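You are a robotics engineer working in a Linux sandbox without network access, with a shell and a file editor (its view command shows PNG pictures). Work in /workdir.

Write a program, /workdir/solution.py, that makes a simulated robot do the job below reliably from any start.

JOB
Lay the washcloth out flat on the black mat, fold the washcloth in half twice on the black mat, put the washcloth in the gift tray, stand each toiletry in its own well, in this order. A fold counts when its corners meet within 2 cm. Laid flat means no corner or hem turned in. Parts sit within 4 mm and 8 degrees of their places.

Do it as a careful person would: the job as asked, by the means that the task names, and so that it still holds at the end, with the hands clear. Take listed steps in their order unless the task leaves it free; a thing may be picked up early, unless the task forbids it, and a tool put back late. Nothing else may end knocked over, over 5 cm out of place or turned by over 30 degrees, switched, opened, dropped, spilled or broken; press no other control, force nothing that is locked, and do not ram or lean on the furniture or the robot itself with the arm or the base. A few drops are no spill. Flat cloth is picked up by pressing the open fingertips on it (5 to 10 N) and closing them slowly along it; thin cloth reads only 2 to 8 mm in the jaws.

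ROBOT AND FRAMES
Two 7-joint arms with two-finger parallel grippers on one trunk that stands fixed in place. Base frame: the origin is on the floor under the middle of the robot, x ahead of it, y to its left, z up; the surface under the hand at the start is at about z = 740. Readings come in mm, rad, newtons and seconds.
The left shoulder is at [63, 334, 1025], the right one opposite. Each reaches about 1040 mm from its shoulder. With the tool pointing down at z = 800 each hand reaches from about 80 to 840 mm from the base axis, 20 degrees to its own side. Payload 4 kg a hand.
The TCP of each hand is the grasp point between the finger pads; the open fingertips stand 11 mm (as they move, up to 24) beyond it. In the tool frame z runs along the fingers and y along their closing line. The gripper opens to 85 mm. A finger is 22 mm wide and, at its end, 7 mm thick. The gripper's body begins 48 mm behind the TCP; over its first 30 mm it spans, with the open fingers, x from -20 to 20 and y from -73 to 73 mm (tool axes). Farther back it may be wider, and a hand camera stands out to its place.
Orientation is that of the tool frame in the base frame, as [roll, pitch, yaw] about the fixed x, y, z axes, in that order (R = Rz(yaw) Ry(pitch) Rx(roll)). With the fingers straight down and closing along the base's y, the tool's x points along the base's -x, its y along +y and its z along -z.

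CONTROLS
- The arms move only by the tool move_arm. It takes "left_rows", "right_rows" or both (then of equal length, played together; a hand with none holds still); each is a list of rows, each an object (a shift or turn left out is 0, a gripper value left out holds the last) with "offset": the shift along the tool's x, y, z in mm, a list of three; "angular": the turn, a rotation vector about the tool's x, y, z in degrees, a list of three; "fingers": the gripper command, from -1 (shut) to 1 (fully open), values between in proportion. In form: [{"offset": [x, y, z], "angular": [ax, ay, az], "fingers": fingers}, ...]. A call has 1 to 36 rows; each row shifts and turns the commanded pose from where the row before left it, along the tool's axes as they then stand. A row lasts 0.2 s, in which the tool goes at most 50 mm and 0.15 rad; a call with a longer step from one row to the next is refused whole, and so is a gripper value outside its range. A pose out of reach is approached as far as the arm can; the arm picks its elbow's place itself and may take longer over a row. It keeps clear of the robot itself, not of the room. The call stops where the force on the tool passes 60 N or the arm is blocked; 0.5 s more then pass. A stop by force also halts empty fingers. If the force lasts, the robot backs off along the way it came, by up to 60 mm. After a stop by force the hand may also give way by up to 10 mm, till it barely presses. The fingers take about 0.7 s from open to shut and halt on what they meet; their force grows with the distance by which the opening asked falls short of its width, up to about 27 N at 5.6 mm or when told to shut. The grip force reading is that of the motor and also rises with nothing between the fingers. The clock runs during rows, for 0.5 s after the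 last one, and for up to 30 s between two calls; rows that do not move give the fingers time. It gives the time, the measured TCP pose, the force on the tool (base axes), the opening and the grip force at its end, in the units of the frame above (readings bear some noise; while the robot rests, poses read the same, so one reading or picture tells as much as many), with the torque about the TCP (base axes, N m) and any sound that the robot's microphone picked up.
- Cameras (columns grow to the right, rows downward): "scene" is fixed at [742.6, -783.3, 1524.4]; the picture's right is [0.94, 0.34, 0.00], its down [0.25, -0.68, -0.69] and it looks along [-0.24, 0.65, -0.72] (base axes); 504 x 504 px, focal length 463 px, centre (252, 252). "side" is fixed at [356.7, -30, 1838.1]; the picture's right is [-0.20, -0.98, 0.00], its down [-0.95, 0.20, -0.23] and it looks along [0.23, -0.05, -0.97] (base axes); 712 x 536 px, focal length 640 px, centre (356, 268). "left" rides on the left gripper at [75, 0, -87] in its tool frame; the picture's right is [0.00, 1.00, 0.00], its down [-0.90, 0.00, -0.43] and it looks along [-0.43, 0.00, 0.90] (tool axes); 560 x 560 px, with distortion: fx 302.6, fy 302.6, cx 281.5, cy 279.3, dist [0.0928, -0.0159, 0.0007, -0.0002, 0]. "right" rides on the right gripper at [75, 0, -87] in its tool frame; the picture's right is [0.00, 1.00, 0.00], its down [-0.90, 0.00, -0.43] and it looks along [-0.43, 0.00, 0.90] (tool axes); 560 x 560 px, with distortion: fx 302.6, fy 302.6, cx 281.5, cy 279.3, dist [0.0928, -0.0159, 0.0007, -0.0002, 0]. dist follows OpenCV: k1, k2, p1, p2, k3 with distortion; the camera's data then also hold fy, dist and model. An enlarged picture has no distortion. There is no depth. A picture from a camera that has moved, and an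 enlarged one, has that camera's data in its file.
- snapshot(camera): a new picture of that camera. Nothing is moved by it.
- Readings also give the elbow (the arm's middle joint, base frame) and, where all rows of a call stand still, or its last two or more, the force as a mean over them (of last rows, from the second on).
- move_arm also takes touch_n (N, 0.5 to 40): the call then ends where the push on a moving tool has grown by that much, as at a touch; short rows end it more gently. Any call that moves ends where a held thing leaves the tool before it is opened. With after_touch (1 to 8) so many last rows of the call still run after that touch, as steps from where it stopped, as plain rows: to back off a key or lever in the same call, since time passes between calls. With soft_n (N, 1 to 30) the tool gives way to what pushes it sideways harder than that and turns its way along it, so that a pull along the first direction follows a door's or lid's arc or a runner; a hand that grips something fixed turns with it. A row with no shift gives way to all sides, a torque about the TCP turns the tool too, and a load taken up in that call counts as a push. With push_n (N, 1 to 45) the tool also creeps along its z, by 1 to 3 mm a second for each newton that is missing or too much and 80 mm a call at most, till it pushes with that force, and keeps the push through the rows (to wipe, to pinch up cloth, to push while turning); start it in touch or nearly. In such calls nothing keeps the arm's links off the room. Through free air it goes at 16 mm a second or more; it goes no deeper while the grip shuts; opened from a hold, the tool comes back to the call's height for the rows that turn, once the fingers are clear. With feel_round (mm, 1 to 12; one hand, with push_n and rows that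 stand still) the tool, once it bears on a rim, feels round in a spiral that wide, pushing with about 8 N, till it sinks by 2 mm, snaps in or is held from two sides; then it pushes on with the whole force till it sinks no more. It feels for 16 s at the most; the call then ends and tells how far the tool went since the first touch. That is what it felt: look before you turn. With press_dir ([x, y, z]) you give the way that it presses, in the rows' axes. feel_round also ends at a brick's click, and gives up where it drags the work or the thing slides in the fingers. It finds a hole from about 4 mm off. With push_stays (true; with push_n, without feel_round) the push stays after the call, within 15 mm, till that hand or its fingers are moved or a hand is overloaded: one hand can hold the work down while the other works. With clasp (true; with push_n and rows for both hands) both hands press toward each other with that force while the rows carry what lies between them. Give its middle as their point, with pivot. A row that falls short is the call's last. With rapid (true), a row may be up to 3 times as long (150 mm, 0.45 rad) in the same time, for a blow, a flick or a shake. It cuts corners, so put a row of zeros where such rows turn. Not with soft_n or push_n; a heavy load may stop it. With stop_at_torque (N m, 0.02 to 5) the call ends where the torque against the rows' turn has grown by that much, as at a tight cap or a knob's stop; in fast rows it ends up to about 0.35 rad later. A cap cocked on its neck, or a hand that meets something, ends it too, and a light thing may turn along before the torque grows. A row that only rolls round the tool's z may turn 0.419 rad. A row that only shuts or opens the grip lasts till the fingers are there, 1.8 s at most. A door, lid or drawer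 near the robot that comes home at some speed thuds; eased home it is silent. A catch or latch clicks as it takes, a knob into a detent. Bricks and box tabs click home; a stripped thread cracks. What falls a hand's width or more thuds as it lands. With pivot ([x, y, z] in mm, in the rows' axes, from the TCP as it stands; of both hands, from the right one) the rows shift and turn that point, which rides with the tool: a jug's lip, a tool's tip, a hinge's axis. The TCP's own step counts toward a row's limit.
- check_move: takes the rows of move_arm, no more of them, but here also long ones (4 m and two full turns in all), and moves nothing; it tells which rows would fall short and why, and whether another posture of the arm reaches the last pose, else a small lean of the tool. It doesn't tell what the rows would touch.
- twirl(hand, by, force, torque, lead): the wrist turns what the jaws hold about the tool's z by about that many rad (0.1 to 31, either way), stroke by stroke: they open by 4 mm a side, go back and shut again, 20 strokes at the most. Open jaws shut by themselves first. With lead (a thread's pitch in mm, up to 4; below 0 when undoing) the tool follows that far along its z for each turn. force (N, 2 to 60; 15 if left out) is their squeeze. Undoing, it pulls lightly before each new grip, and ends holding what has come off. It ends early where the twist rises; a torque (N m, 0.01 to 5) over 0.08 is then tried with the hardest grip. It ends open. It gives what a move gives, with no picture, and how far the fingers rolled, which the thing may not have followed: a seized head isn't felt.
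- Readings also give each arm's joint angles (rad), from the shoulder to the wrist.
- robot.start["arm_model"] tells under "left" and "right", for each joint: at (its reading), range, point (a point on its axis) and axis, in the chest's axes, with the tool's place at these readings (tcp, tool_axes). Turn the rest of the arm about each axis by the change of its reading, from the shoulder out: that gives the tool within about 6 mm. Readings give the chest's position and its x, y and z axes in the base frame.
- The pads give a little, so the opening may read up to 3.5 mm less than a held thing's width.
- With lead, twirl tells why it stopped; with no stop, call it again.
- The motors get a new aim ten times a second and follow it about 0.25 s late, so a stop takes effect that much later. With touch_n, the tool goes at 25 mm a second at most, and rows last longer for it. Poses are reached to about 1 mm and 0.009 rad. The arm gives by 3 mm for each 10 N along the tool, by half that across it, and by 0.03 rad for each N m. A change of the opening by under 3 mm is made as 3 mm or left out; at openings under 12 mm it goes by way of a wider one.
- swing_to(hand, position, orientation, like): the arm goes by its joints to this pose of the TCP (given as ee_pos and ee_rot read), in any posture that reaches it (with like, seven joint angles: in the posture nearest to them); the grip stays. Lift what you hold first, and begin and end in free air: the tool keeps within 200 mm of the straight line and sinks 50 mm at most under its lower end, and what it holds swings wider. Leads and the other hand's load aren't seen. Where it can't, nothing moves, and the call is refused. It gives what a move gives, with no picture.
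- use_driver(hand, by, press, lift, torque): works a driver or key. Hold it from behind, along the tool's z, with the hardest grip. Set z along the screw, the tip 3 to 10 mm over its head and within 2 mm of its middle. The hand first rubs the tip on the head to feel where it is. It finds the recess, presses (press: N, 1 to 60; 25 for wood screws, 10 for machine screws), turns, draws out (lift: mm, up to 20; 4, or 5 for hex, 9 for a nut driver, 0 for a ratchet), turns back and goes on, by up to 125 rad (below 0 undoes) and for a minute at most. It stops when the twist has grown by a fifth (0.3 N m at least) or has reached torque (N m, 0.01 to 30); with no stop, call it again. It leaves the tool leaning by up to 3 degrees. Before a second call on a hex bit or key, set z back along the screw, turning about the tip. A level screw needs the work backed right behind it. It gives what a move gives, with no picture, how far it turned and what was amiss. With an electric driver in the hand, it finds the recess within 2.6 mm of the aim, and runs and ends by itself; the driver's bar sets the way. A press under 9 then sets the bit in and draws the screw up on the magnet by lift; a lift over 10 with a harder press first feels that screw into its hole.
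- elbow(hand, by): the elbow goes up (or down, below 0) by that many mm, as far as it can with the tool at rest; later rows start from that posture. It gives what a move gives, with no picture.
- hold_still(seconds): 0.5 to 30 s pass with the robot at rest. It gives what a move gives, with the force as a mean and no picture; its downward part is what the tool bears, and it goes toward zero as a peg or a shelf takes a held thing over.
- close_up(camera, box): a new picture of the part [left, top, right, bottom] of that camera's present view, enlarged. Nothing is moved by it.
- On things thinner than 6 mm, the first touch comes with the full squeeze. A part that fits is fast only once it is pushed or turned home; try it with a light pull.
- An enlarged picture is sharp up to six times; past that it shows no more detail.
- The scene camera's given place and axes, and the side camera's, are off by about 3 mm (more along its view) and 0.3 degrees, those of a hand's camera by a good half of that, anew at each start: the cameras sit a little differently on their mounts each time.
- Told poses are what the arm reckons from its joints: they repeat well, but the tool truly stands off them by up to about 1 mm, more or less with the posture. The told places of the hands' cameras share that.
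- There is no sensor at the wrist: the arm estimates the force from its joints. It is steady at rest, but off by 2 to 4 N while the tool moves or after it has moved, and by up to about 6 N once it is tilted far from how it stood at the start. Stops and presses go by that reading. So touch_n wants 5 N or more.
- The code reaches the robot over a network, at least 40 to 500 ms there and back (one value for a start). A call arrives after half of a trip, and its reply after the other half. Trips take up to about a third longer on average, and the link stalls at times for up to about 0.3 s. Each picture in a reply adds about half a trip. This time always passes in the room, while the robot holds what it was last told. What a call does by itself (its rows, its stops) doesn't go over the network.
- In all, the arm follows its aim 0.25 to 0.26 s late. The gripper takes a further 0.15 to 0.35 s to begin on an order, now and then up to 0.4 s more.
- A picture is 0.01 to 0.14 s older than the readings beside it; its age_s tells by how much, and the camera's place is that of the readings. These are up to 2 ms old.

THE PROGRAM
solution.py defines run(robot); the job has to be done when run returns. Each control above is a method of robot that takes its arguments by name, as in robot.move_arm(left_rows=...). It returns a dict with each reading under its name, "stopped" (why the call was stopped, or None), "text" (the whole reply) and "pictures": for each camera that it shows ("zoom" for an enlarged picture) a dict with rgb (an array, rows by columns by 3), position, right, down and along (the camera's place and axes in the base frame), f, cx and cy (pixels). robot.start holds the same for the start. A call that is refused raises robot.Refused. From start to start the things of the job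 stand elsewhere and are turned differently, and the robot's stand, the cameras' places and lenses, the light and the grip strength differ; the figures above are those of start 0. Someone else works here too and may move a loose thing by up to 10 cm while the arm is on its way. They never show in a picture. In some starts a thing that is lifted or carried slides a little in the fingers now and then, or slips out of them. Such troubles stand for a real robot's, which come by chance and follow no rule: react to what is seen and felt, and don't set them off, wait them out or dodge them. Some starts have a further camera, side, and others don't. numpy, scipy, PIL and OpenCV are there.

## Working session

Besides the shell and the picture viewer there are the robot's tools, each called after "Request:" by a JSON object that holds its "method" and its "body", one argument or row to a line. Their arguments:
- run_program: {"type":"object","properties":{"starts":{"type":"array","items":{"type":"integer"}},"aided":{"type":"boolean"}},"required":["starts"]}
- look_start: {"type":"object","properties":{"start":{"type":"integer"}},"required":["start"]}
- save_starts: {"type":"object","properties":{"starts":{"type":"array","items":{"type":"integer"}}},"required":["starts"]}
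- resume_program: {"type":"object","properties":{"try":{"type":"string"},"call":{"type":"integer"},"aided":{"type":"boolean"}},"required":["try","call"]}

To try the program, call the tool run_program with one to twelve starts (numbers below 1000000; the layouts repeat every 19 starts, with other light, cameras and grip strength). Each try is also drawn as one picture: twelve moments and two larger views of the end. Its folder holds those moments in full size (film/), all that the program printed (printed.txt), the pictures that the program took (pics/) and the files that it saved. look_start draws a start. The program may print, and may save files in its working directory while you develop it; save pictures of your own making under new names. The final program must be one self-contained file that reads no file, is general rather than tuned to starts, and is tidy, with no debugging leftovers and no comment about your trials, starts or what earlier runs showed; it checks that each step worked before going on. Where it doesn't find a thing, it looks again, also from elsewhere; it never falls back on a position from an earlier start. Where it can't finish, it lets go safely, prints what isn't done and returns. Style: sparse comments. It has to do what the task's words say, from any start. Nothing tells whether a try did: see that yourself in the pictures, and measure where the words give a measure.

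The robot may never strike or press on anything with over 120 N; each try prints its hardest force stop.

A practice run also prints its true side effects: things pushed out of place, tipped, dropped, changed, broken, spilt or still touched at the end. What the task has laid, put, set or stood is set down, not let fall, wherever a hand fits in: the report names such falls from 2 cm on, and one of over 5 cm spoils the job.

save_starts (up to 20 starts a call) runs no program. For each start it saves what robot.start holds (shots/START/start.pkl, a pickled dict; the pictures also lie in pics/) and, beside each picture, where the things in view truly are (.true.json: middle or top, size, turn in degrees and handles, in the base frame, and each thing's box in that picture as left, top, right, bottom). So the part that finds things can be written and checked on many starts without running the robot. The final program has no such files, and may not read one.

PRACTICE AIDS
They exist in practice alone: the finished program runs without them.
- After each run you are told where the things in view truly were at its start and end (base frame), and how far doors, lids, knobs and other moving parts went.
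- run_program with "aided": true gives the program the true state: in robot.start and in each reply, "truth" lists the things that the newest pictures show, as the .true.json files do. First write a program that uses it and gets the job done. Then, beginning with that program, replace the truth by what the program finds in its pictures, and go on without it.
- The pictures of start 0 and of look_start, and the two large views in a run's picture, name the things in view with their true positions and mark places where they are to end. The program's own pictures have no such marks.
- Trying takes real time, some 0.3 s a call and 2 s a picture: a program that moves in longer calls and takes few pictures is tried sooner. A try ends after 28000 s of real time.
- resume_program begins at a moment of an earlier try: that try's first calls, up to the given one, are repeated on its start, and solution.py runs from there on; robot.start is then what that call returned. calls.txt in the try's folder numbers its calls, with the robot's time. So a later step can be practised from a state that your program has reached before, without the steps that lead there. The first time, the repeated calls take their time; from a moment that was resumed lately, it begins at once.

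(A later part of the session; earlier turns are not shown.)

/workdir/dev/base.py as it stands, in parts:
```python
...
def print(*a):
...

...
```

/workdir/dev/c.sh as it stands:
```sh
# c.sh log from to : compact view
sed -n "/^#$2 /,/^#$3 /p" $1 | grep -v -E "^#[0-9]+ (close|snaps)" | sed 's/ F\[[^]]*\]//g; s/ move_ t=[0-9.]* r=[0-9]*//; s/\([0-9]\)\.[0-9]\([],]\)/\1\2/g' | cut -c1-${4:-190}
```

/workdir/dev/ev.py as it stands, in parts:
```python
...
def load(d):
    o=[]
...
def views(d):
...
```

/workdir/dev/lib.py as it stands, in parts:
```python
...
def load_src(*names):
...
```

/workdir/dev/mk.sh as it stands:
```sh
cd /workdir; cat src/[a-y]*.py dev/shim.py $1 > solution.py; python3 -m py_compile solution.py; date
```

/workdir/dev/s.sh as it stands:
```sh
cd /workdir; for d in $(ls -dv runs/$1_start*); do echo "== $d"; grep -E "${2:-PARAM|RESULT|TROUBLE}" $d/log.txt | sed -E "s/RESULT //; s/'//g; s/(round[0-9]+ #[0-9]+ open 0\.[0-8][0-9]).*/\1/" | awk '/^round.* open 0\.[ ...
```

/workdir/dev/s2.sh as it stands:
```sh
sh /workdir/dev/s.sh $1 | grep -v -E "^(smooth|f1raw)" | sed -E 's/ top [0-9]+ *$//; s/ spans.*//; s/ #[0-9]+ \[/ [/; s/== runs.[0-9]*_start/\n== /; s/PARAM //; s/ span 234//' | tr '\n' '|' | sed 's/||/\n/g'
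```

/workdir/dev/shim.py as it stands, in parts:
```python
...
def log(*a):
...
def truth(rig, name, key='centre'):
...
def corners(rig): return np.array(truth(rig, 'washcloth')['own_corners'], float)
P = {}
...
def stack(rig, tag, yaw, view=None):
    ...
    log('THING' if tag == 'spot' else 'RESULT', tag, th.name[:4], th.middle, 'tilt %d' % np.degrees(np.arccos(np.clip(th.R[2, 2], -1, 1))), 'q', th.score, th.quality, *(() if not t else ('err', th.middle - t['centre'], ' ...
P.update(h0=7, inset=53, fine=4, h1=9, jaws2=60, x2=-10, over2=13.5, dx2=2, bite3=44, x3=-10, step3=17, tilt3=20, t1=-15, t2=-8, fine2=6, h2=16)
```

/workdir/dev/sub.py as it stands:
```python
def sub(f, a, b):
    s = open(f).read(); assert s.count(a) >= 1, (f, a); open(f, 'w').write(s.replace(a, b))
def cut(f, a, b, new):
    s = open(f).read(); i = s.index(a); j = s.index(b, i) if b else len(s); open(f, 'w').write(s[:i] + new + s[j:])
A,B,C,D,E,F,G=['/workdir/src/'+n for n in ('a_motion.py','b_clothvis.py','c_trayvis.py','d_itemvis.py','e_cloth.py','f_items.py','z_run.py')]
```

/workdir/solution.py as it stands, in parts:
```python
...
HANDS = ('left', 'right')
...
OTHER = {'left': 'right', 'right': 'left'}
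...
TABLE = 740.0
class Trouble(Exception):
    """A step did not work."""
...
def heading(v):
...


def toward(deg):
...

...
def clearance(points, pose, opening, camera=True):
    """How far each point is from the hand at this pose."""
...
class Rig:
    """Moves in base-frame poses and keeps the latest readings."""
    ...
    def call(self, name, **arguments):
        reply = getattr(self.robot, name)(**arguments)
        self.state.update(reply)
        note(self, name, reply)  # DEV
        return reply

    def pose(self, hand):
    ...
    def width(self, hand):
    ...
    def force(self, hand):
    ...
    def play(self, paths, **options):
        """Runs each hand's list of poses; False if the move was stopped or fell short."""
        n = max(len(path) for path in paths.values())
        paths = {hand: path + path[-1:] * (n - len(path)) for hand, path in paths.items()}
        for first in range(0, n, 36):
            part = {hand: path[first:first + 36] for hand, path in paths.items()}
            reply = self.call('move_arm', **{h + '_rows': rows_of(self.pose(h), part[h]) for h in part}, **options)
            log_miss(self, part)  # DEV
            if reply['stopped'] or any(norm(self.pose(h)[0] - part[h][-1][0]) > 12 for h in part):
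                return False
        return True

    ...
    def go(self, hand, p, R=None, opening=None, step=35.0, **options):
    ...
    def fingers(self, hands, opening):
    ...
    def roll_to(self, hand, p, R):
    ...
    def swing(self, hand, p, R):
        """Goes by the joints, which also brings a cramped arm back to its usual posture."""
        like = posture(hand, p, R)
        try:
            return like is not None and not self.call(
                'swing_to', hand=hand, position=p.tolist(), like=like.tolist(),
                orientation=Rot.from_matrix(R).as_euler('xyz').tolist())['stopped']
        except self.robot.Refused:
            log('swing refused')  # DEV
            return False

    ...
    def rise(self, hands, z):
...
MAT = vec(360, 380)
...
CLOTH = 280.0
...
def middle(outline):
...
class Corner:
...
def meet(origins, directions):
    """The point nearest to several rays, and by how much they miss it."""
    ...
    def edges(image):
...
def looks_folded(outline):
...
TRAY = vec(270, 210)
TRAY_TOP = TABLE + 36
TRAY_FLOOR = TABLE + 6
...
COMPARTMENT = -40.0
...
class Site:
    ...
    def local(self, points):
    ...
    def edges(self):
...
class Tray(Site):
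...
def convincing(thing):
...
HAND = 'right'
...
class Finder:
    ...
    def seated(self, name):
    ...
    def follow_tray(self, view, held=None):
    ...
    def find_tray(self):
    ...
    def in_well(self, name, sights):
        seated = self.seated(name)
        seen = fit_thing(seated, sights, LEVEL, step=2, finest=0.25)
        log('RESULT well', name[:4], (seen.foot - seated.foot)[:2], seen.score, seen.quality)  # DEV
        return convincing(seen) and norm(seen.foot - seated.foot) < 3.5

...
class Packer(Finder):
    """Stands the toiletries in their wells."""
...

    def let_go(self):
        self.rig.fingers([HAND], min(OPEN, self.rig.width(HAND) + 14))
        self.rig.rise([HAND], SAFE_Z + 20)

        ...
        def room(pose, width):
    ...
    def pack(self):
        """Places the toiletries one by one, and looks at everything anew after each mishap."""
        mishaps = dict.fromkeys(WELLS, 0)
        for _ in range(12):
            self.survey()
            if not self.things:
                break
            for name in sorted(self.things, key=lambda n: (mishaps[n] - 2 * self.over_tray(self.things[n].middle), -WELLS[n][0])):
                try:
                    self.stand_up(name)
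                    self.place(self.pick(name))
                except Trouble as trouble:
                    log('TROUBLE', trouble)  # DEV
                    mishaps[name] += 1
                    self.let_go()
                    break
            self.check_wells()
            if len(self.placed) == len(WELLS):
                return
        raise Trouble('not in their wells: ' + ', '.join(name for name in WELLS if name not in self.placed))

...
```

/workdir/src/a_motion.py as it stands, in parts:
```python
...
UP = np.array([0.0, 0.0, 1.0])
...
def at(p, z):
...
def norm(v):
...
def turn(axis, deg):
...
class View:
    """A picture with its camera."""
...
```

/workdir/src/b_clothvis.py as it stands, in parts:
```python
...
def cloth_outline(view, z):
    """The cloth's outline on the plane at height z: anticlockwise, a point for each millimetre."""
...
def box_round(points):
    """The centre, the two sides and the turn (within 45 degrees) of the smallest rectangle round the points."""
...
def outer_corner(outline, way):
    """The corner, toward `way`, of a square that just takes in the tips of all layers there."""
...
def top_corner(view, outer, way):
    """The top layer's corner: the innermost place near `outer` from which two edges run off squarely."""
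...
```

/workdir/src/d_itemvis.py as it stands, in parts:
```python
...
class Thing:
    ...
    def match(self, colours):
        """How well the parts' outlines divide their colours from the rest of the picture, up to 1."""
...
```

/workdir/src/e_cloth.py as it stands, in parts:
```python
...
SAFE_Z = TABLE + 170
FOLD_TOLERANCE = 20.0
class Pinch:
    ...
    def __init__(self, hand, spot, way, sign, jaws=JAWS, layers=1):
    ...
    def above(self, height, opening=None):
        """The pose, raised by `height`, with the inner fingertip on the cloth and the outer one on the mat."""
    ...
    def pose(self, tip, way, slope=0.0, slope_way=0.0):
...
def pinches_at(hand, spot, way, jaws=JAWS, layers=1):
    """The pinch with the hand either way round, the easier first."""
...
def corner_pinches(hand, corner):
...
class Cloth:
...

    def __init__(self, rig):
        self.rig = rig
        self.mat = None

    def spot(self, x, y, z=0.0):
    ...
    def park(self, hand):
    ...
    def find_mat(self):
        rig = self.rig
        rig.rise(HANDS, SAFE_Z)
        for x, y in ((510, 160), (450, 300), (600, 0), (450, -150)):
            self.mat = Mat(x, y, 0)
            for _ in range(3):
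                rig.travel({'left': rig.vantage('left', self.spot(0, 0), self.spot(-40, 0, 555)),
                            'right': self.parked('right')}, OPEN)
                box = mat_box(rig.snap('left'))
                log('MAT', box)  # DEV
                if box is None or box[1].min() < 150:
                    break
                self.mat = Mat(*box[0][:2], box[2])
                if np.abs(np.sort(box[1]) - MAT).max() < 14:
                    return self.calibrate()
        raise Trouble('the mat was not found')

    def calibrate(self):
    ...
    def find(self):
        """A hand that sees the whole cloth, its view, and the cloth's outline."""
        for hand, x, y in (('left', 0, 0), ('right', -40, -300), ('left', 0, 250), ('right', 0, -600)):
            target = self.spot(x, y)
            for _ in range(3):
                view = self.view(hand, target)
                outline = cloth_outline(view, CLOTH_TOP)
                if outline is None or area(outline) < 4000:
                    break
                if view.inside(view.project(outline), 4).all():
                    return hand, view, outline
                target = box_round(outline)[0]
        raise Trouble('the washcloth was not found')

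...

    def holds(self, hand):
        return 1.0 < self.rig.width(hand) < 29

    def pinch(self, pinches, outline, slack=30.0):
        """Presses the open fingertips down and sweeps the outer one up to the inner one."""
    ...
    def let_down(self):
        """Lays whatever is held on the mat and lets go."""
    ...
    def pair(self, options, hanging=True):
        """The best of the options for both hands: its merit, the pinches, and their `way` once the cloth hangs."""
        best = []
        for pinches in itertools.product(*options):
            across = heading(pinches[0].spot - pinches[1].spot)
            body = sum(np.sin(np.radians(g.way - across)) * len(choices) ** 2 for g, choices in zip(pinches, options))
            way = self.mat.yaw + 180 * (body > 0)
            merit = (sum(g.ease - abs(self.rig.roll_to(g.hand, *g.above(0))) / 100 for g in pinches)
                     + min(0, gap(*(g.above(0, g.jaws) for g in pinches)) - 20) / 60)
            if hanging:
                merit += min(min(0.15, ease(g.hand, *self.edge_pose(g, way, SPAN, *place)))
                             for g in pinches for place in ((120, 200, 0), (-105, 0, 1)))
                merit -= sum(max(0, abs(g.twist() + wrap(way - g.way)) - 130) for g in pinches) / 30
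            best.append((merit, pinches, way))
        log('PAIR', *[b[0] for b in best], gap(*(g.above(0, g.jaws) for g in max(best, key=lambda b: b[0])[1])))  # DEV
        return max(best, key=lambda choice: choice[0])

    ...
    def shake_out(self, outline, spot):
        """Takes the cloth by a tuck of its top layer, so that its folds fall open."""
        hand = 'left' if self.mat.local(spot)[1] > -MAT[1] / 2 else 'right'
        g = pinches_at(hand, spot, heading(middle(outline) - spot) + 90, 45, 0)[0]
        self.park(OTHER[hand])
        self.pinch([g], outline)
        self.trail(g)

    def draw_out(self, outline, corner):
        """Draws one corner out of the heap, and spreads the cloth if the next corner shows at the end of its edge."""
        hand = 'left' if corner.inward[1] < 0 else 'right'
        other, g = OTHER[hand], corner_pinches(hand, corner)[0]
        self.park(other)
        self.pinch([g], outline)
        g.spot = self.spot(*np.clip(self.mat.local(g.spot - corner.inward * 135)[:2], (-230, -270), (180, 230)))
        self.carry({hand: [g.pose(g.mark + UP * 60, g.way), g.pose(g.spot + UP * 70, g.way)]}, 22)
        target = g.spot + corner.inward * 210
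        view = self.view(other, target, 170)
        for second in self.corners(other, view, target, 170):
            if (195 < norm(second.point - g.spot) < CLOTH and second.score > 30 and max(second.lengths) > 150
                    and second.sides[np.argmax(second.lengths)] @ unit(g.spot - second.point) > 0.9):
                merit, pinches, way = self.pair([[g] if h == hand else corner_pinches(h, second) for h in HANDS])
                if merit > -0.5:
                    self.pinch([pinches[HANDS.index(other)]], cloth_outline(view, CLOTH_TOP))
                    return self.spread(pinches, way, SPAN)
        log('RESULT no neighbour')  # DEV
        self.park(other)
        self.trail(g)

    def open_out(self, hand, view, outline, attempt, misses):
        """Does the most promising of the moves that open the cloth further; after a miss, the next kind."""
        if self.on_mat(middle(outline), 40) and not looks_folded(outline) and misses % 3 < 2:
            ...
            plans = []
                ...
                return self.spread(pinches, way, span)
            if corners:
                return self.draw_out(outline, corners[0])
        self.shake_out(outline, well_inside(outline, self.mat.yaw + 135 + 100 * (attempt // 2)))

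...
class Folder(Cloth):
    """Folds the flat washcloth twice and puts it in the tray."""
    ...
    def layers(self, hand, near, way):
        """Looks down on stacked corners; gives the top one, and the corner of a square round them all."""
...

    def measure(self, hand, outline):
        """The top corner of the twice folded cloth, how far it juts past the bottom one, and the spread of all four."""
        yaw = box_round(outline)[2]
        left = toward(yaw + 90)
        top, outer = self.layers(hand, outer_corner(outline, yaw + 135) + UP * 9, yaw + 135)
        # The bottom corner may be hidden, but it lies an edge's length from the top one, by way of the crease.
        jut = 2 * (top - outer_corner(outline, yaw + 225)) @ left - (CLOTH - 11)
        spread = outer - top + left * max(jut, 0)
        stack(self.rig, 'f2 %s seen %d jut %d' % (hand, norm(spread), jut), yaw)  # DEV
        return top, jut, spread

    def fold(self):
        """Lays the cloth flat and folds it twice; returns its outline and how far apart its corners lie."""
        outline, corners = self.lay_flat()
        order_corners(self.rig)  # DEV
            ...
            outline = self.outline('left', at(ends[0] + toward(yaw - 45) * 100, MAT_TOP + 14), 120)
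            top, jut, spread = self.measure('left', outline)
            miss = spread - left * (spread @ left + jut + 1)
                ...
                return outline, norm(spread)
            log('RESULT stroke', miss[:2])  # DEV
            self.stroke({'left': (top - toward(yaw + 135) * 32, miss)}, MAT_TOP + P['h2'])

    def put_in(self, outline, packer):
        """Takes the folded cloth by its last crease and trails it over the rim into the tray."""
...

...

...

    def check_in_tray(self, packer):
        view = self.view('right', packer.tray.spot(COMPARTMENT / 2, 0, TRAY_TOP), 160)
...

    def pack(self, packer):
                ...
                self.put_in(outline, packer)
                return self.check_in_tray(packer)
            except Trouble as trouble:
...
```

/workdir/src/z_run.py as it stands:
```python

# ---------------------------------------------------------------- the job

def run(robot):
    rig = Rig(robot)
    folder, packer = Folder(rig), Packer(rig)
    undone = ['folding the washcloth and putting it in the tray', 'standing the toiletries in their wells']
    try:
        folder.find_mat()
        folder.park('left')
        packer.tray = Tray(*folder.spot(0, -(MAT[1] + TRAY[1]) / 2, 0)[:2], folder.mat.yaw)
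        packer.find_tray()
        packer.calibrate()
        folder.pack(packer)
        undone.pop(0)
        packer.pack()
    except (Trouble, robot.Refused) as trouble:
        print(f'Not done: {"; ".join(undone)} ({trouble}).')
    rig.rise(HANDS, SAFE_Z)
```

```bash
cd /workdir/dev; cat > t_jx.py <<'E'
import re,sys,glob,numpy as np,itertools
from ev import *; from lib import *
g=load_src('a','b','c'); globals().update(g)
out=[]
for r in sys.argv[1:]:
  for d in sorted(glob.glob('/workdir/runs/%s_start*'%r)):
    V=views(d)
    for l in open(d+'/log.txt'):
        m=re.match(r'RESULT f2 (left|right) seen (\d+) jut (-?\d+) #(\d+) (\[\[.*\]\])',l)
        if not m: continue
        n=int(m.group(4)); want=np.array(eval(m.group(5))); vs=[v for v in V if v['n']<=n][-2:]
        W=[]
        for v in vs:
            w=View(pic(v['file'])); w.origin,w.axes=v['origin'],v['axes']; W.append(w)
        C=np.array([t for t in vs[1]['truth'] if t['name']=='washcloth'][0]['own_corners'],float)
        o=list(min(itertools.permutations(range(4)),key=lambda p:np.abs(C[list(p)][1:]-C[p[0]]-want).sum())); C=C[o]
        tray=m.group(1)=='right'
        ol=cloth_outline(W[0],760 if tray else 756); yaw=box_round(ol)[2]; R=turn(UP,yaw)
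        near=outer_corner(ol,yaw+135)+UP*9; o2=cloth_outline(W[1],near[2]-3); outer=at(outer_corner(o2,yaw+135),near[2]); top=top_corner(W[1],outer,yaw+135)
        if top is None: top=outer
        f=lambda p:((p-top)@R)[:2]
        out.append(np.r_[tray,f(outer),f(outer_corner(ol,yaw+45)),f(outer_corner(ol,yaw+225)),f(outer_corner(ol,yaw+315)),f(C[0]),f(C[1]),f(C[2]),f(C[3]),np.linalg.norm((C[:,None]-C)[...,:2],axis=2).max()])
np.save('jx.npy',out)
print('outer | farleft | nearright | farright | L1 L2 L3 L4 max')
for o in out:
    if o[0]: print(' '.join('%4d'%v for v in o[1:]))
E
python3 t_jx.py 025 026
```

```text
outer | farleft | nearright | farright | L1 L2 L3 L4 max
  -7   14  138   10   -4 -130  137 -130    0    4   -7    8    3   14    0    0   14
  -1   13  138   13   -2 -133  137 -131    6    4    0   10   -1   13    0    0   14
  -1   13  139   11   -1 -131  139 -126    1    2   -1    3    1   13    0   -1   15
   0    9  139    8   -2 -137  139 -135    2  -12    2   -8    1    6    0   -2   19
   0   13  141   13    0 -133  139 -128    7    0    0    7    0   13    0    0   15
  -2   14  150   15   -2 -135  141 -131   22   -6   12    0    0   13    1   -1   31
  -1   10  138    9   -3 -134  138 -134    8   -6   -1   -6    1   10    0    0   18
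   0   15  143   12    1 -127  143 -127   13   10    2    8   11   15    0    0   19
  -5   11  135   10   -6 -135  135 -133    0   -8   -5   -1   -1   11   -1    0   20
   0   14  148   12    0 -129  141 -127   12    7    9    9    3   13    0    0   15
   0   16  144   15    0 -131  144 -127   16    3    3    3    5   16    0   -1   18
  -1   14  139   12   -1 -131  139 -128    4    0    0    6    2   13    2    0   14
```

```bash
cd /workdir/dev; python3 - <<'E'
import numpy as np
np.set_printoptions(linewidth=200,suppress=True,precision=2)
A=np.load('jx.npy'); print(len(A))
tray=A[:,0]; outer=A[:,1:3]; fl=A[:,3:5]; nr=A[:,5:7]; fr=A[:,7:9]; L1=A[:,9:11]
def fit(y,*x,m=slice(None)):
    X=np.c_[np.column_stack(x),np.ones(len(y))][m]; b=np.linalg.lstsq(X,y[m],rcond=None)[0]; print(b,'res',(y[m]-X@b).std().round(2),'of',y[m].std().round(2))
for m in (tray>0,tray==0,tray>-1):
    print('--')
    fit(L1[:,0],fl[:,0]-139,m=m); fit(L1[:,0],fl[:,0]-139,outer[:,0],m=m); fit(L1[:,1],nr[:,1]+132,m=m); fit(L1[:,1],nr[:,1]+132,outer[:,1]-13,m=m); fit(L1[:,1],nr[:,1]+132,fr[:,1]+130,outer[:,1]-13,m=m)
E
```

```text
38
--
[1.4 4.3] res 3.37 of 6.83
[1.32 0.4  5.26] res 3.27 of 6.83
[2.39 1.9 ] res 2.04 of 6.66
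[2.15 0.41 1.53] res 1.99 of 6.66
[2.1  0.17 0.25 1.62] res 1.97 of 6.66
--
[ 1.12 -0.08] res 4.04 of 6.45
[0.98 0.25 1.16] res 3.95 of 6.45
[1.63 3.29] res 2.58 of 3.99
[1.62 0.01 3.25] res 2.58 of 3.99
[ 1.55  0.46 -0.28  4.79] res 2.43 of 3.99
--
[1.29 1.28] res 4.5 of 7.32
[1.11 0.38 2.91] res 4.32 of 7.32
[1.9  3.05] res 2.76 of 4.99
[1.79 0.14 2.76] res 2.75 of 4.99
[1.73 0.1  0.1  2.91] res 2.74 of 4.99
```

```bash
cd /workdir; for s in 22 27; do echo == $s; grep -n -E "gift \[" runs/026_start$s/log.txt | cut -c1-330; done; sh dev/s.sh 026 "round|TROUBLE.*(cloth)|plan [0-9]+ span|brushed" | sed -E 's/ top [0-9]+ spans.*//; s/== runs.[0-9]*_start/\n== /; s/TROUBLE the //; s/ span 234//' | tr '\n' '|' | sed 's/||/\n/g'
```

```text
== 22
1:#1 move_ t=3.0 r=2 | L [477.7,222.1,1204.4] F[-0.4,-0.4,0.0] w85.3 g0 | R [469.7,-220.0,969.6] F[0.3,-0.5,0.0] w85.3 g0 | C 497,315,748 459,228,746 568,123,745 553,322,746 o0.28 top802 | tone [650,-179,785,0] | crea [343,-292,760,0] | soap [671,-268,765,0] | seru [533,-269,778,0] | balm [411,-309,771,0] | gift [426,-90,758,0]
133:#89 move_ t=193.2 r=453 | L [533.8,217.3,768.2] F[-1.0,1.3,6.0] w6.1 g6 | R [455.8,62.6,792.1] F[0.9,-0.1,1.4] w2.9 g39 | C 455,66,769 291,93,751 333,346,758 532,217,744 o0.67 top780 | gift [418,-65,758,0]
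175:#118 move_ t=269.0 r=649 | L [319.4,386.5,866.4] F[0.8,-0.4,-0.7] w29.6 g0 | R [318.6,53.0,867.1] F[-0.7,1.0,-2.0] w29.6 g0 | C 595,68,745 328,87,761 332,347,754 600,347,745 o0.97 top761 | gift [416,-72,758,0]
== 27
1:#1 move_ t=2.8 r=3 | L [477.0,221.7,1203.8] F[-0.7,-0.9,0.2] w85.3 g0 | R [469.4,-219.9,969.8] F[0.0,-0.3,-1.4] w85.3 g0 | C 480,367,747 429,282,745 505,152,745 536,363,747 o0.32 top803 | tone [467,-268,785,0] | crea [404,-242,760,0] | soap [532,-282,765,0] | seru [326,-232,778,0] | balm [258,-150,771,0] | gift [426,-90,758,0]
122:#80 move_ t=144.8 r=331 | L [560.7,278.4,768.1] F[-0.7,0.8,7.6] w6.8 g8 | R [497.5,73.3,781.6] F[-0.7,-0.2,1.2] w0.0 g21 | C 513,41,747 560,279,747 321,349,745 297,99,745 o0.88 top770 | gift [423,-70,758,0]
125:#82 move_ t=147.2 r=338 | L [559.9,278.2,778.8] F[-2.3,1.3,-0.5] w55.4 g0 | R [497.8,72.4,795.6] F[-0.3,-1.7,-0.8] w55.4 g0 | C 513,41,747 577,291,760 321,349,745 297,99,745 o0.89 top770 | gift [423,-71,758,0]
451:#305 move_ t=528.9 r=1233 | R [514.8,-80.9,800.5] F[-0.4,-0.1,1.7] w48.2 g26 | tone [511,11,803,0] | crea [513,-37,778,0] in[-43.9,0.2,22.5] | soap [515,-83,783,0] in[2.1,-0.0,17.5] | gift [423,-72,758,0]
|== 11|#20=0.31 round1 #49 open 0.96
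== 18|#20=0.32 plan 202|#37=0.55 #54=0.87 brushed #60 open 0.78|plan 53 span 220|round3 #77 open 0.97
== 20|#20=0.31 plan 228|round1 #37 open 0.99|#98=0.27 #113=0.41 plan 51 span 224|cloth is no longer where it was seen|#122=0.41 #145=0.56 plan 14 span 204|round4 #162 open 0.93|brushed #168 open 0.94
== 21|#20=0.33 plan 213|arm could not carry the cloth there|#38=0.27 #62=0.50 plan 202|round3 #79 open 0.98
== 22|#20=0.28 plan 203|fingers missed the cloth|#34=0.29 #58=0.49 plan 11 span 214|#77=0.71 plan 50 span 182|#97=0.88 brushed #104 open 0.87|plan 249|round5 #121 open 0.97
== 23|#21=0.29 round1 #50 open 0.96
== 24|#20=0.31 round1 #49 open 0.96
== 25|#20=0.31 plan 213|round1 #37 open 0.98
== 26|#20=0.32 round1 #49 open 0.97
== 27|#20=0.32 #44=0.53 plan 60|#61=0.89 brushed #68 open 0.90|plan 245|fingers missed the cloth|round3 #85 open 0.90|#108=0.49 plan 213|round5 #125 open 0.92|brushed #132 open 0.95|plan 50 span 223|round6 #150 open 0.91|brushed #157 open 0.87|plan 227|round7 #175 open 0.96
== 28|#20=0.30 round1 #49 open 0.95
== 29|#20=0.32 round1 #49 open 0.97|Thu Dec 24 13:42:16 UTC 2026|
```

```bash
cd /workdir; sh dev/c.sh runs/026_start21/log.txt 22 37 260; grep -E "^(THING|RESULT|TROUBLE|SEARCH)" runs/026_start20/log.txt | grep -A14 "balm stick slipped" | cut -c1-170;  grep -B3 -A1 "slipped" runs/026_start2[02]/log.txt | cut -c1-260
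```

```text
CORNER [481, 127] true 2 err 2 score 79 h -2 ang 88 rad 4.17 len 100 98
CORNER [577, 331] true 3 err 2 score 55 h 0 ang 98 rad 4.88 len 49 113
CORNER [446, 223] true 1 err 52 score 12 h 7 ang 93 rad 2.10 len 22 53
PAIR -0.08 0.25 -4.97 -4.64 58.46
RESULT plan 213 span 234
#23 | L [567,314,853] w55.2 g0 | R [492,145,853] w55.2 g0
#26 | L [568,311,810] w55.2 g0 | R [492,144,809] w55.2 g0
#27 | L [566,313,768] w55.2 g0 | R [491,145,769] w55.2 g0 | C 519,338,745 444,276,745 480,129,745 577,332,746 o0.34 top800
#28 | L [567,312,763] w55.9 g2 | R [492,146,762] w56.4 g2
#29 | L [558,295,768] w6.5 g26 | R [502,164,767] w6.7 g8 | C 520,335,747 444,276,745 502,166,746 558,294,747 o0.30 top801
#30 | L [556,293,777] w5.5 g24 | R [502,163,775] w5.5 g4 | C 520,336,748 444,276,745 502,166,754 556,292,756 o0.29 top801
#31 | L [549,346,1058] w5.5 g23 | R [506,99,1058] w1.9 g2 | C 451,328,837 538,490,742 661,450,872 547,341,1038 o0.22 top1057
   >> stopped in row 17 (right hand): the held thing left the tool
TROUBLE the arm could not carry the cloth there
#32 | L [549,346,812] w5.5 g23 | R [506,99,813] w0.0 g26 | C 494,332,764 497,310,745 655,347,743 547,341,792 o0.27 top811
#33 | L [549,346,812] w54.7 g0 | R [506,99,813] w55.7 g0 | C 494,332,764 497,310,745 655,347,743 533,359,791 o0.27 top826
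#34 | L [549,346,909] w54.7 g0 | R [507,98,909] w55.7 g0 | C 494,332,764 497,310,745 655,347,743 602,350,808 o0.27 top819
#35 | L [419,222,1124] w84.7 g0 | R [469,-149,969] w85.2 g0 | C 494,332,764 497,310,745 655,347,743 605,346,806 o0.27 top819
#37 | L [490,358,1119] w84.7 g0 | R [471,-149,970] w85.2 g0
TROUBLE the balm stick slipped out of the fingers
RESULT well tone [0.7, 0.7] 0.53 0.56
RESULT well crea [1.0, 0.0] 0.53 0.91
RESULT well soap [0.2, -0.5] 0.83 0.92
RESULT well seru [1.4, -0.9] 0.52 0.63
RESULT well balm [-0.3, 0.3] 0.00 0.00
SEARCH balm stick ([526.3, -346.0, 767.9], 1.00, 0.51, 0.58)
RESULT survey 2 ((balm, 0.00))
SEARCH balm stick ([527.7, -347.0, 768.8], 1.00, 0.69, 0.90)
RESULT inspect balm [527.7, -347.0, 771.0] tilt 0 q 0.00 0.00 err [-0.3, 1.0, 0.0] tilt 0
SEARCH balm stick ([528.4, -347.0, 771.0], 1.00, 0.52, 0.78)
THING spot balm [528.4, -347.1, 771.0] tilt 0 q 0.52 0.78 err [0.4, 0.9, 0.0] tilt 0
THING spot balm [528.4, -347.0, 771.0] tilt 0 q 0.73 0.90 err [0.4, 1.0, 0.0] tilt 0
THING spot balm [528.4, -347.2, 771.0] tilt 0 q 0.75 0.87 err [0.4, 0.8, 0.0] tilt 0
RESULT depth balm [0.5, -0.5, -0.1]
runs/026_start20/log.txt-#327 move_ t=542.3 r=1251 | R [406.9,-237.1,837.6] F[-0.5,0.0,-2.1] w18.2 g32 | balm [407,-237,824,0] in[0.2,-0.1,13.6]
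runs/026_start20/log.txt-#328 move_ t=545.1 r=1255 | R [546.5,-368.8,837.2] F[0.1,-0.1,-0.6] w0.0 g26 | balm [529,-347,771,2]
runs/026_start20/log.txt-   >> stopped in row 11 (right hand): the held thing left the tool
runs/026_start20/log.txt:TROUBLE the balm stick slipped out of the fingers
runs/026_start20/log.txt-#329 move_ t=546.4 r=1257 | R [546.3,-368.8,837.3] F[0.4,0.1,-0.6] w13.9 g0 | balm [528,-348,771,0]
--
runs/026_start22/log.txt-#233 move_ t=520.1 r=1179 | R [343.8,-293.3,861.9] F[1.3,0.2,-1.7] w41.5 g40 | crea [343,-293,838,0] in[0.1,-0.4,23.9]
runs/026_start22/log.txt-#234 move_ t=522.8 r=1183 | R [467.5,-223.3,862.2] F[0.3,-0.5,-0.8] w12.5 g2 | crea [428,-233,760,0]
runs/026_start22/log.txt-   >> stopped in row 9 (right hand): the held thing left the tool
runs/026_start22/log.txt:TROUBLE the cream jar slipped out of the fingers
runs/026_start22/log.txt-#235 move_ t=524.3 r=1184 | R [467.1,-223.4,862.3] F[-0.1,-0.2,-0.8] w26.7 g0
```

```bash
cd /workdir; ls shots/0/pics; python3 -c "
import json
for t in json.load(open('shots/0/pics/000_side.true.json')):
    if any(k in t['name'] for k in ('soap','tray','well','place')): print(t)
"
```

```text
000_left.json
000_left.png
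000_left.true.json
000_right.json
000_right.png
000_right.true.json
000_scene.json
000_scene.png
000_scene.true.json
000_side.json
000_side.png
000_side.true.jsonTraceback (most recent call last):
  File "<string>", line 4, in <module>
    if any(k in t['name'] for k in ('soap','tray','well','place')): print(t)
       ~~~^^^^^^^^^^^^^^^^^^^^^^^^^^^^^^^^^^^^^^^^^^^^^^^^^^^^^^^^
  File "<string>", line 4, in <genexpr>
    if any(k in t['name'] for k in ('soap','tray','well','place')): print(t)
                ~^^^^^^^^
TypeError: string indices must be integers, not 'str'
```

View /workdir/runs/026_start29/film.png

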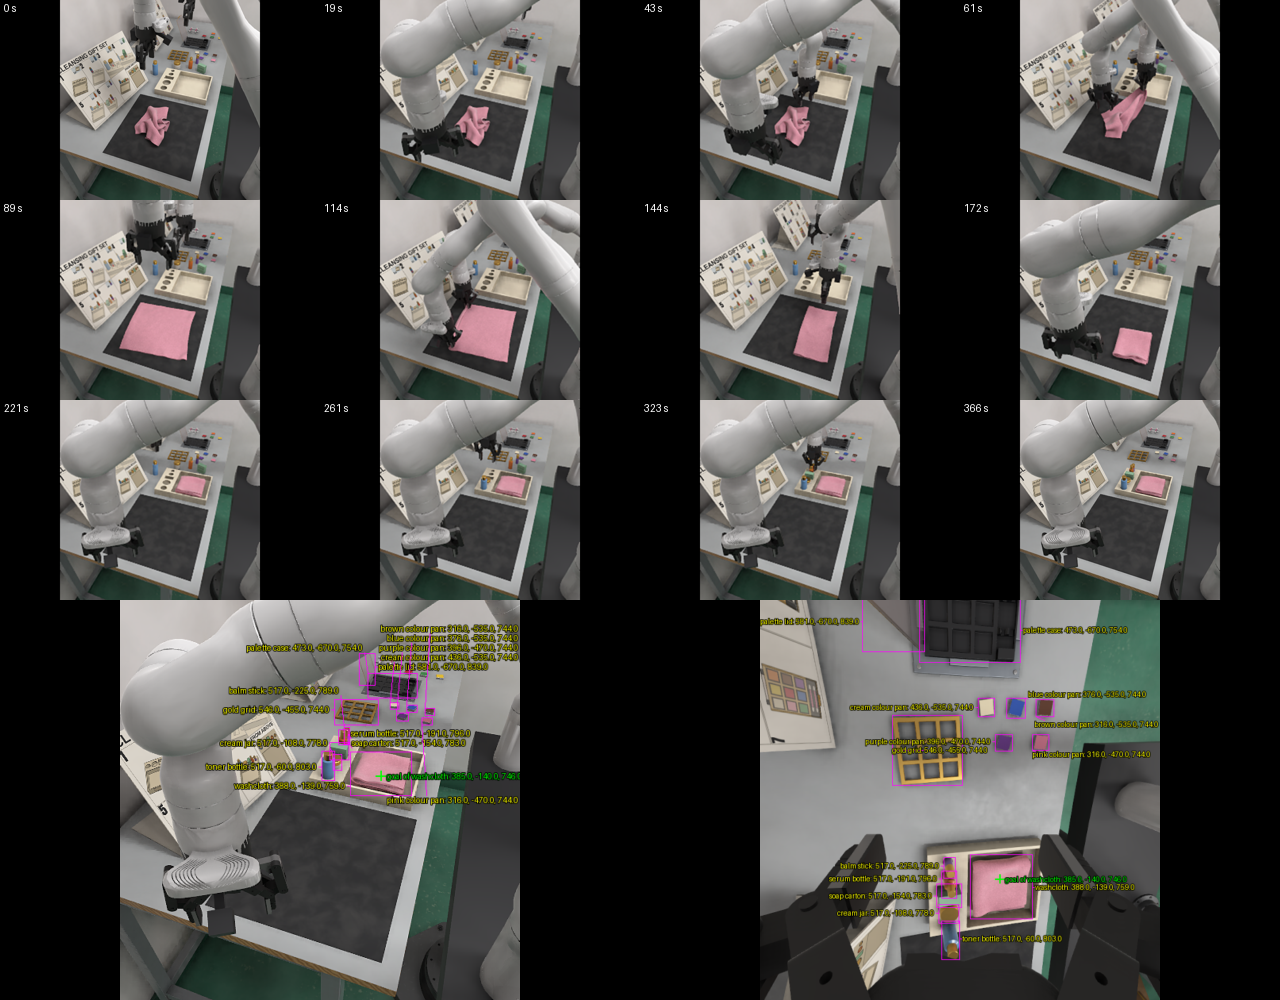

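```bash
cd /workdir/dev; cp -r ../src ../src_026; python3 - <<'E'
from sub import *
# motion
sub(A,"""        reply = getattr(self.robot, name)(**arguments)
""","""        try:
            reply = getattr(self.robot, name)(**arguments)
        except self.robot.Refused as refusal:
            raise Trouble(f'{name} was refused: {refusal}')
""")
sub(A,"        except self.robot.Refused:\n","        except Trouble:\n")
sub(A,"""        for first in range(0, n, 36):
            part = {hand: path[first:first + 36] for""","""        for first in range(0, max(1, n - 1), 35):
            part = {hand: path[first:first + 36] for""")
# items
sub(F,"return convincing(seen) and norm(seen.foot - seated.foot) < 3.5","return seen.score > 0.3 and norm(seen.foot - seated.foot) < 3.5")
sub(F,"""    def let_go(self):
""","""    def set_down(self):
        \"\"\"Lowers whatever is still held till it bears on something, and lets go.\"\"\"
        rig = self.rig
        if rig.width(HAND) > 14 and rig.state[HAND + '_gripper_force'] > 15 and rig.force(HAND)[2] < 5:
            rig.go(HAND, at(rig.pose(HAND)[0], TABLE + 15), touch_n=6)
        self.let_go()

    def let_go(self):
""")
sub(F,"""                    mishaps[name] += 1
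                    self.let_go()""","""                    mishaps[name] += 1
                    self.set_down()""")
# cloth
sub(E,"""    def __init__(self, rig):
        self.rig = rig
        self.mat = None
""","""    def __init__(self, rig, finder):
        self.rig, self.finder = rig, finder
        self.mat = None
""")
sub(E,"""    def holds(self, hand):
""","""    def room(self, g):
        \"\"\"How far the open hand stays from the tray in taking this pinch.\"\"\"
        return clearance(self.finder.tray.edges()[0], g.above(0, g.jaws), g.jaws).min()

    def holds(self, hand):
""")
sub(E,"""            merit = (sum(g.ease - abs(self.rig.roll_to(g.hand, *g.above(0))) / 100 for g in pinches)
""","""            merit = (sum(g.ease - abs(self.rig.roll_to(g.hand, *g.above(0))) / 100 for g in pinches)
                     - any(self.room(g) < 1 and not self.holds(g.hand) for g in pinches)
""")
sub(E,"""        g = pinches_at(hand, spot, heading(middle(outline) - spot) + 90, 45, 0)[0]
""","""        g = max((pinches_at(hand, spot, heading(middle(outline) - spot) + a, 45, 0)[0] for a in (90, 45, 135, 0)),
                key=lambda g: min(3, self.room(g)))
""")
sub(E,"""    def draw_out(self, outline, corner):
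""","""    def draw_out(self, outline, g):
""")
sub(E,"""        hand = 'left' if corner.inward[1] < 0 else 'right'
        other, g = OTHER[hand], corner_pinches(hand, corner)[0]
""","""        hand, other = g.hand, OTHER[g.hand]
""")
sub(E,"g.spot - corner.inward * 135","g.spot - toward(g.way) * 135")
sub(E,"g.spot + corner.inward * 210","g.spot + toward(g.way) * 210")
sub(E,"""            if corners:
                return self.draw_out(outline, corners[0])
""","""            for corner in corners:
                g = corner_pinches('left' if corner.inward[1] < 0 else 'right', corner)[0]
                if self.room(g) > 1:
                    return self.draw_out(outline, g)
""")
cut(E,"    def measure(self","    def fold(self",'''    def measure(self, hand, outline):
        """The top corner of the twice folded cloth, the shift that would centre it, and the spread of all four."""
        yaw = box_round(outline)[2]
        ahead, left = toward(yaw), toward(yaw + 90)
        top, outer = self.layers(hand, outer_corner(outline, yaw + 135) + UP * 9, yaw + 135)
        # The bottom corner may be hidden, but it lies a known length from each crease.
        jut = 2 * (top - outer_corner(outline, yaw + 225)) @ left - (CLOTH - 14)
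        lag = (outer_corner(outline, yaw + 45) - top) @ ahead - (CLOTH / 2 - 4)
        bottom = top - left * jut + ahead * lag
        spread = spatial.distance.pdist([top, outer, bottom]).max()
        stack(self.rig, 'f2 %s seen %d jut %d lag %d' % (hand, spread, jut, lag), yaw)  # DEV
        return top, ahead * 0.7 * ((outer - top) @ ahead + 7) - left * (jut + P['aim']), spread

''')
cut(E,"            top, jut, spread = self.measure('left', outline)","            log('RESULT stroke'","""            top, miss, spread = self.measure('left', outline)
            if not P['fine2'] < norm(miss) < 35 or strokes == 3:
                return outline, spread
""")
s=open(E).read(); i=s.index('    def put_in'); t=s[i:].replace('outline, packer)','outline)').replace('(self, packer)','(self)').replace('check_in_tray(packer)','check_in_tray()').replace('packer.','finder.')
t=t.replace('        rig = self.rig\n','        rig, finder = self.rig, self.finder\n'); open(E,'w').write(s[:i]+t)
cut(E,"    def check_in_tray",None,'''    def check_in_tray(self):
        """Returns how far apart the corners of the cloth in the tray are."""
        view = self.view('right', self.finder.tray.spot(COMPARTMENT / 2, 0, TRAY_TOP), 160)
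        self.finder.follow_tray(view)
        outline = cloth_outline(view, TRAY_FLOOR + 14)
        if outline is None or not looks_folded(outline) or np.any(
                np.abs(self.finder.tray.local(outline)[:, :2] - (COMPARTMENT, 0)) > (90, 99)):
            raise Trouble('the washcloth does not lie folded in the tray')
        return self.measure('right', outline)[2]

    def pack(self):
        """Does the cloth's part of the job, afresh where the folds come out badly; True if the corners meet."""
        for tries_left in reversed(range(5)):
            try:
                outline, spread = self.fold()
                if spread < FOLD_TOLERANCE - 1 or not tries_left:
                    self.put_in(outline)
                    spread = self.check_in_tray()
                    if spread < FOLD_TOLERANCE - tries_left / 2 or not tries_left:
                        return spread < FOLD_TOLERANCE
            except Trouble as trouble:
                log('TROUBLE', trouble)  # DEV
                self.let_down()
                if not tries_left:
                    raise
''')
open(G,'w').write('''

# ---------------------------------------------------------------- the job

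def run(robot):
    rig = Rig(robot)
    packer = Packer(rig)
    folder = Folder(rig, packer)
    undone = ['folding the washcloth and putting it in the tray', 'standing the toiletries in their wells']
    try:
        folder.find_mat()
        folder.park('left')
        packer.tray = Tray(*folder.spot(0, -(MAT[1] + TRAY[1]) / 2, 0)[:2], folder.mat.yaw)
        packer.find_tray()
        packer.calibrate()
        if not folder.pack():
            print('Not done: the corners of the folded washcloth are more than 2 cm apart.')
        undone.pop(0)
        packer.pack()
    except Trouble as trouble:
        print(f'Not done: {"; ".join(undone)} ({trouble}).')
    rig.rise(HANDS, SAFE_Z)
''')
sub('/workdir/dev/shim.py','fine2=6, h2=16','fine2=5, h2=16, aim=2')
E
cat ../src/z_run.py > e27.py; cat >> e27.py <<'E'

_bear = Packer.bear; _DROP = {}
def bear(self, name, poses, **o):
    import sys
    rig = self.rig
    rng = _DROP.setdefault('rng', np.random.default_rng(int(rig.state['t'] * 10)))
    p, R = rig.pose(HAND)
    if name not in _DROP and len(poses) == 1 and norm((poses[0][0] - p)[:2]) > 30 and sys._getframe(1).f_code.co_name == '<lambda>':
        if rng.random() < 0.4:
            _DROP[name] = 1
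            s = rng.uniform(0.1, 0.95); q = p + (poses[0][0] - p) * s
            rig.go(HAND, q, step=18)
            rig.go(HAND, q, turn(R[:, 1], rng.choice([-1, 1]) * rng.uniform(12, 30)) @ R)
            rig.fingers([HAND], 80); rig.call('hold_still', seconds=1); log('RESULT DROPPED', name, truth(rig, name) and (self.tray.local(np.array(truth(rig, name)['centre'])), truth(rig, name)['tilt']))
            raise Trouble('test drop')
    return _bear(self, name, poses, **o)
Packer.bear = bear
E
sh mk.sh dev/e27.py; cd /tmp; python3 -m pyflakes /workdir/solution.py 2>&1 | head; grep -n "packer" /workdir/src/e_cloth.py
```

```text
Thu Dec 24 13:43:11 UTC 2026
python3.13: No module named pyflakes
```

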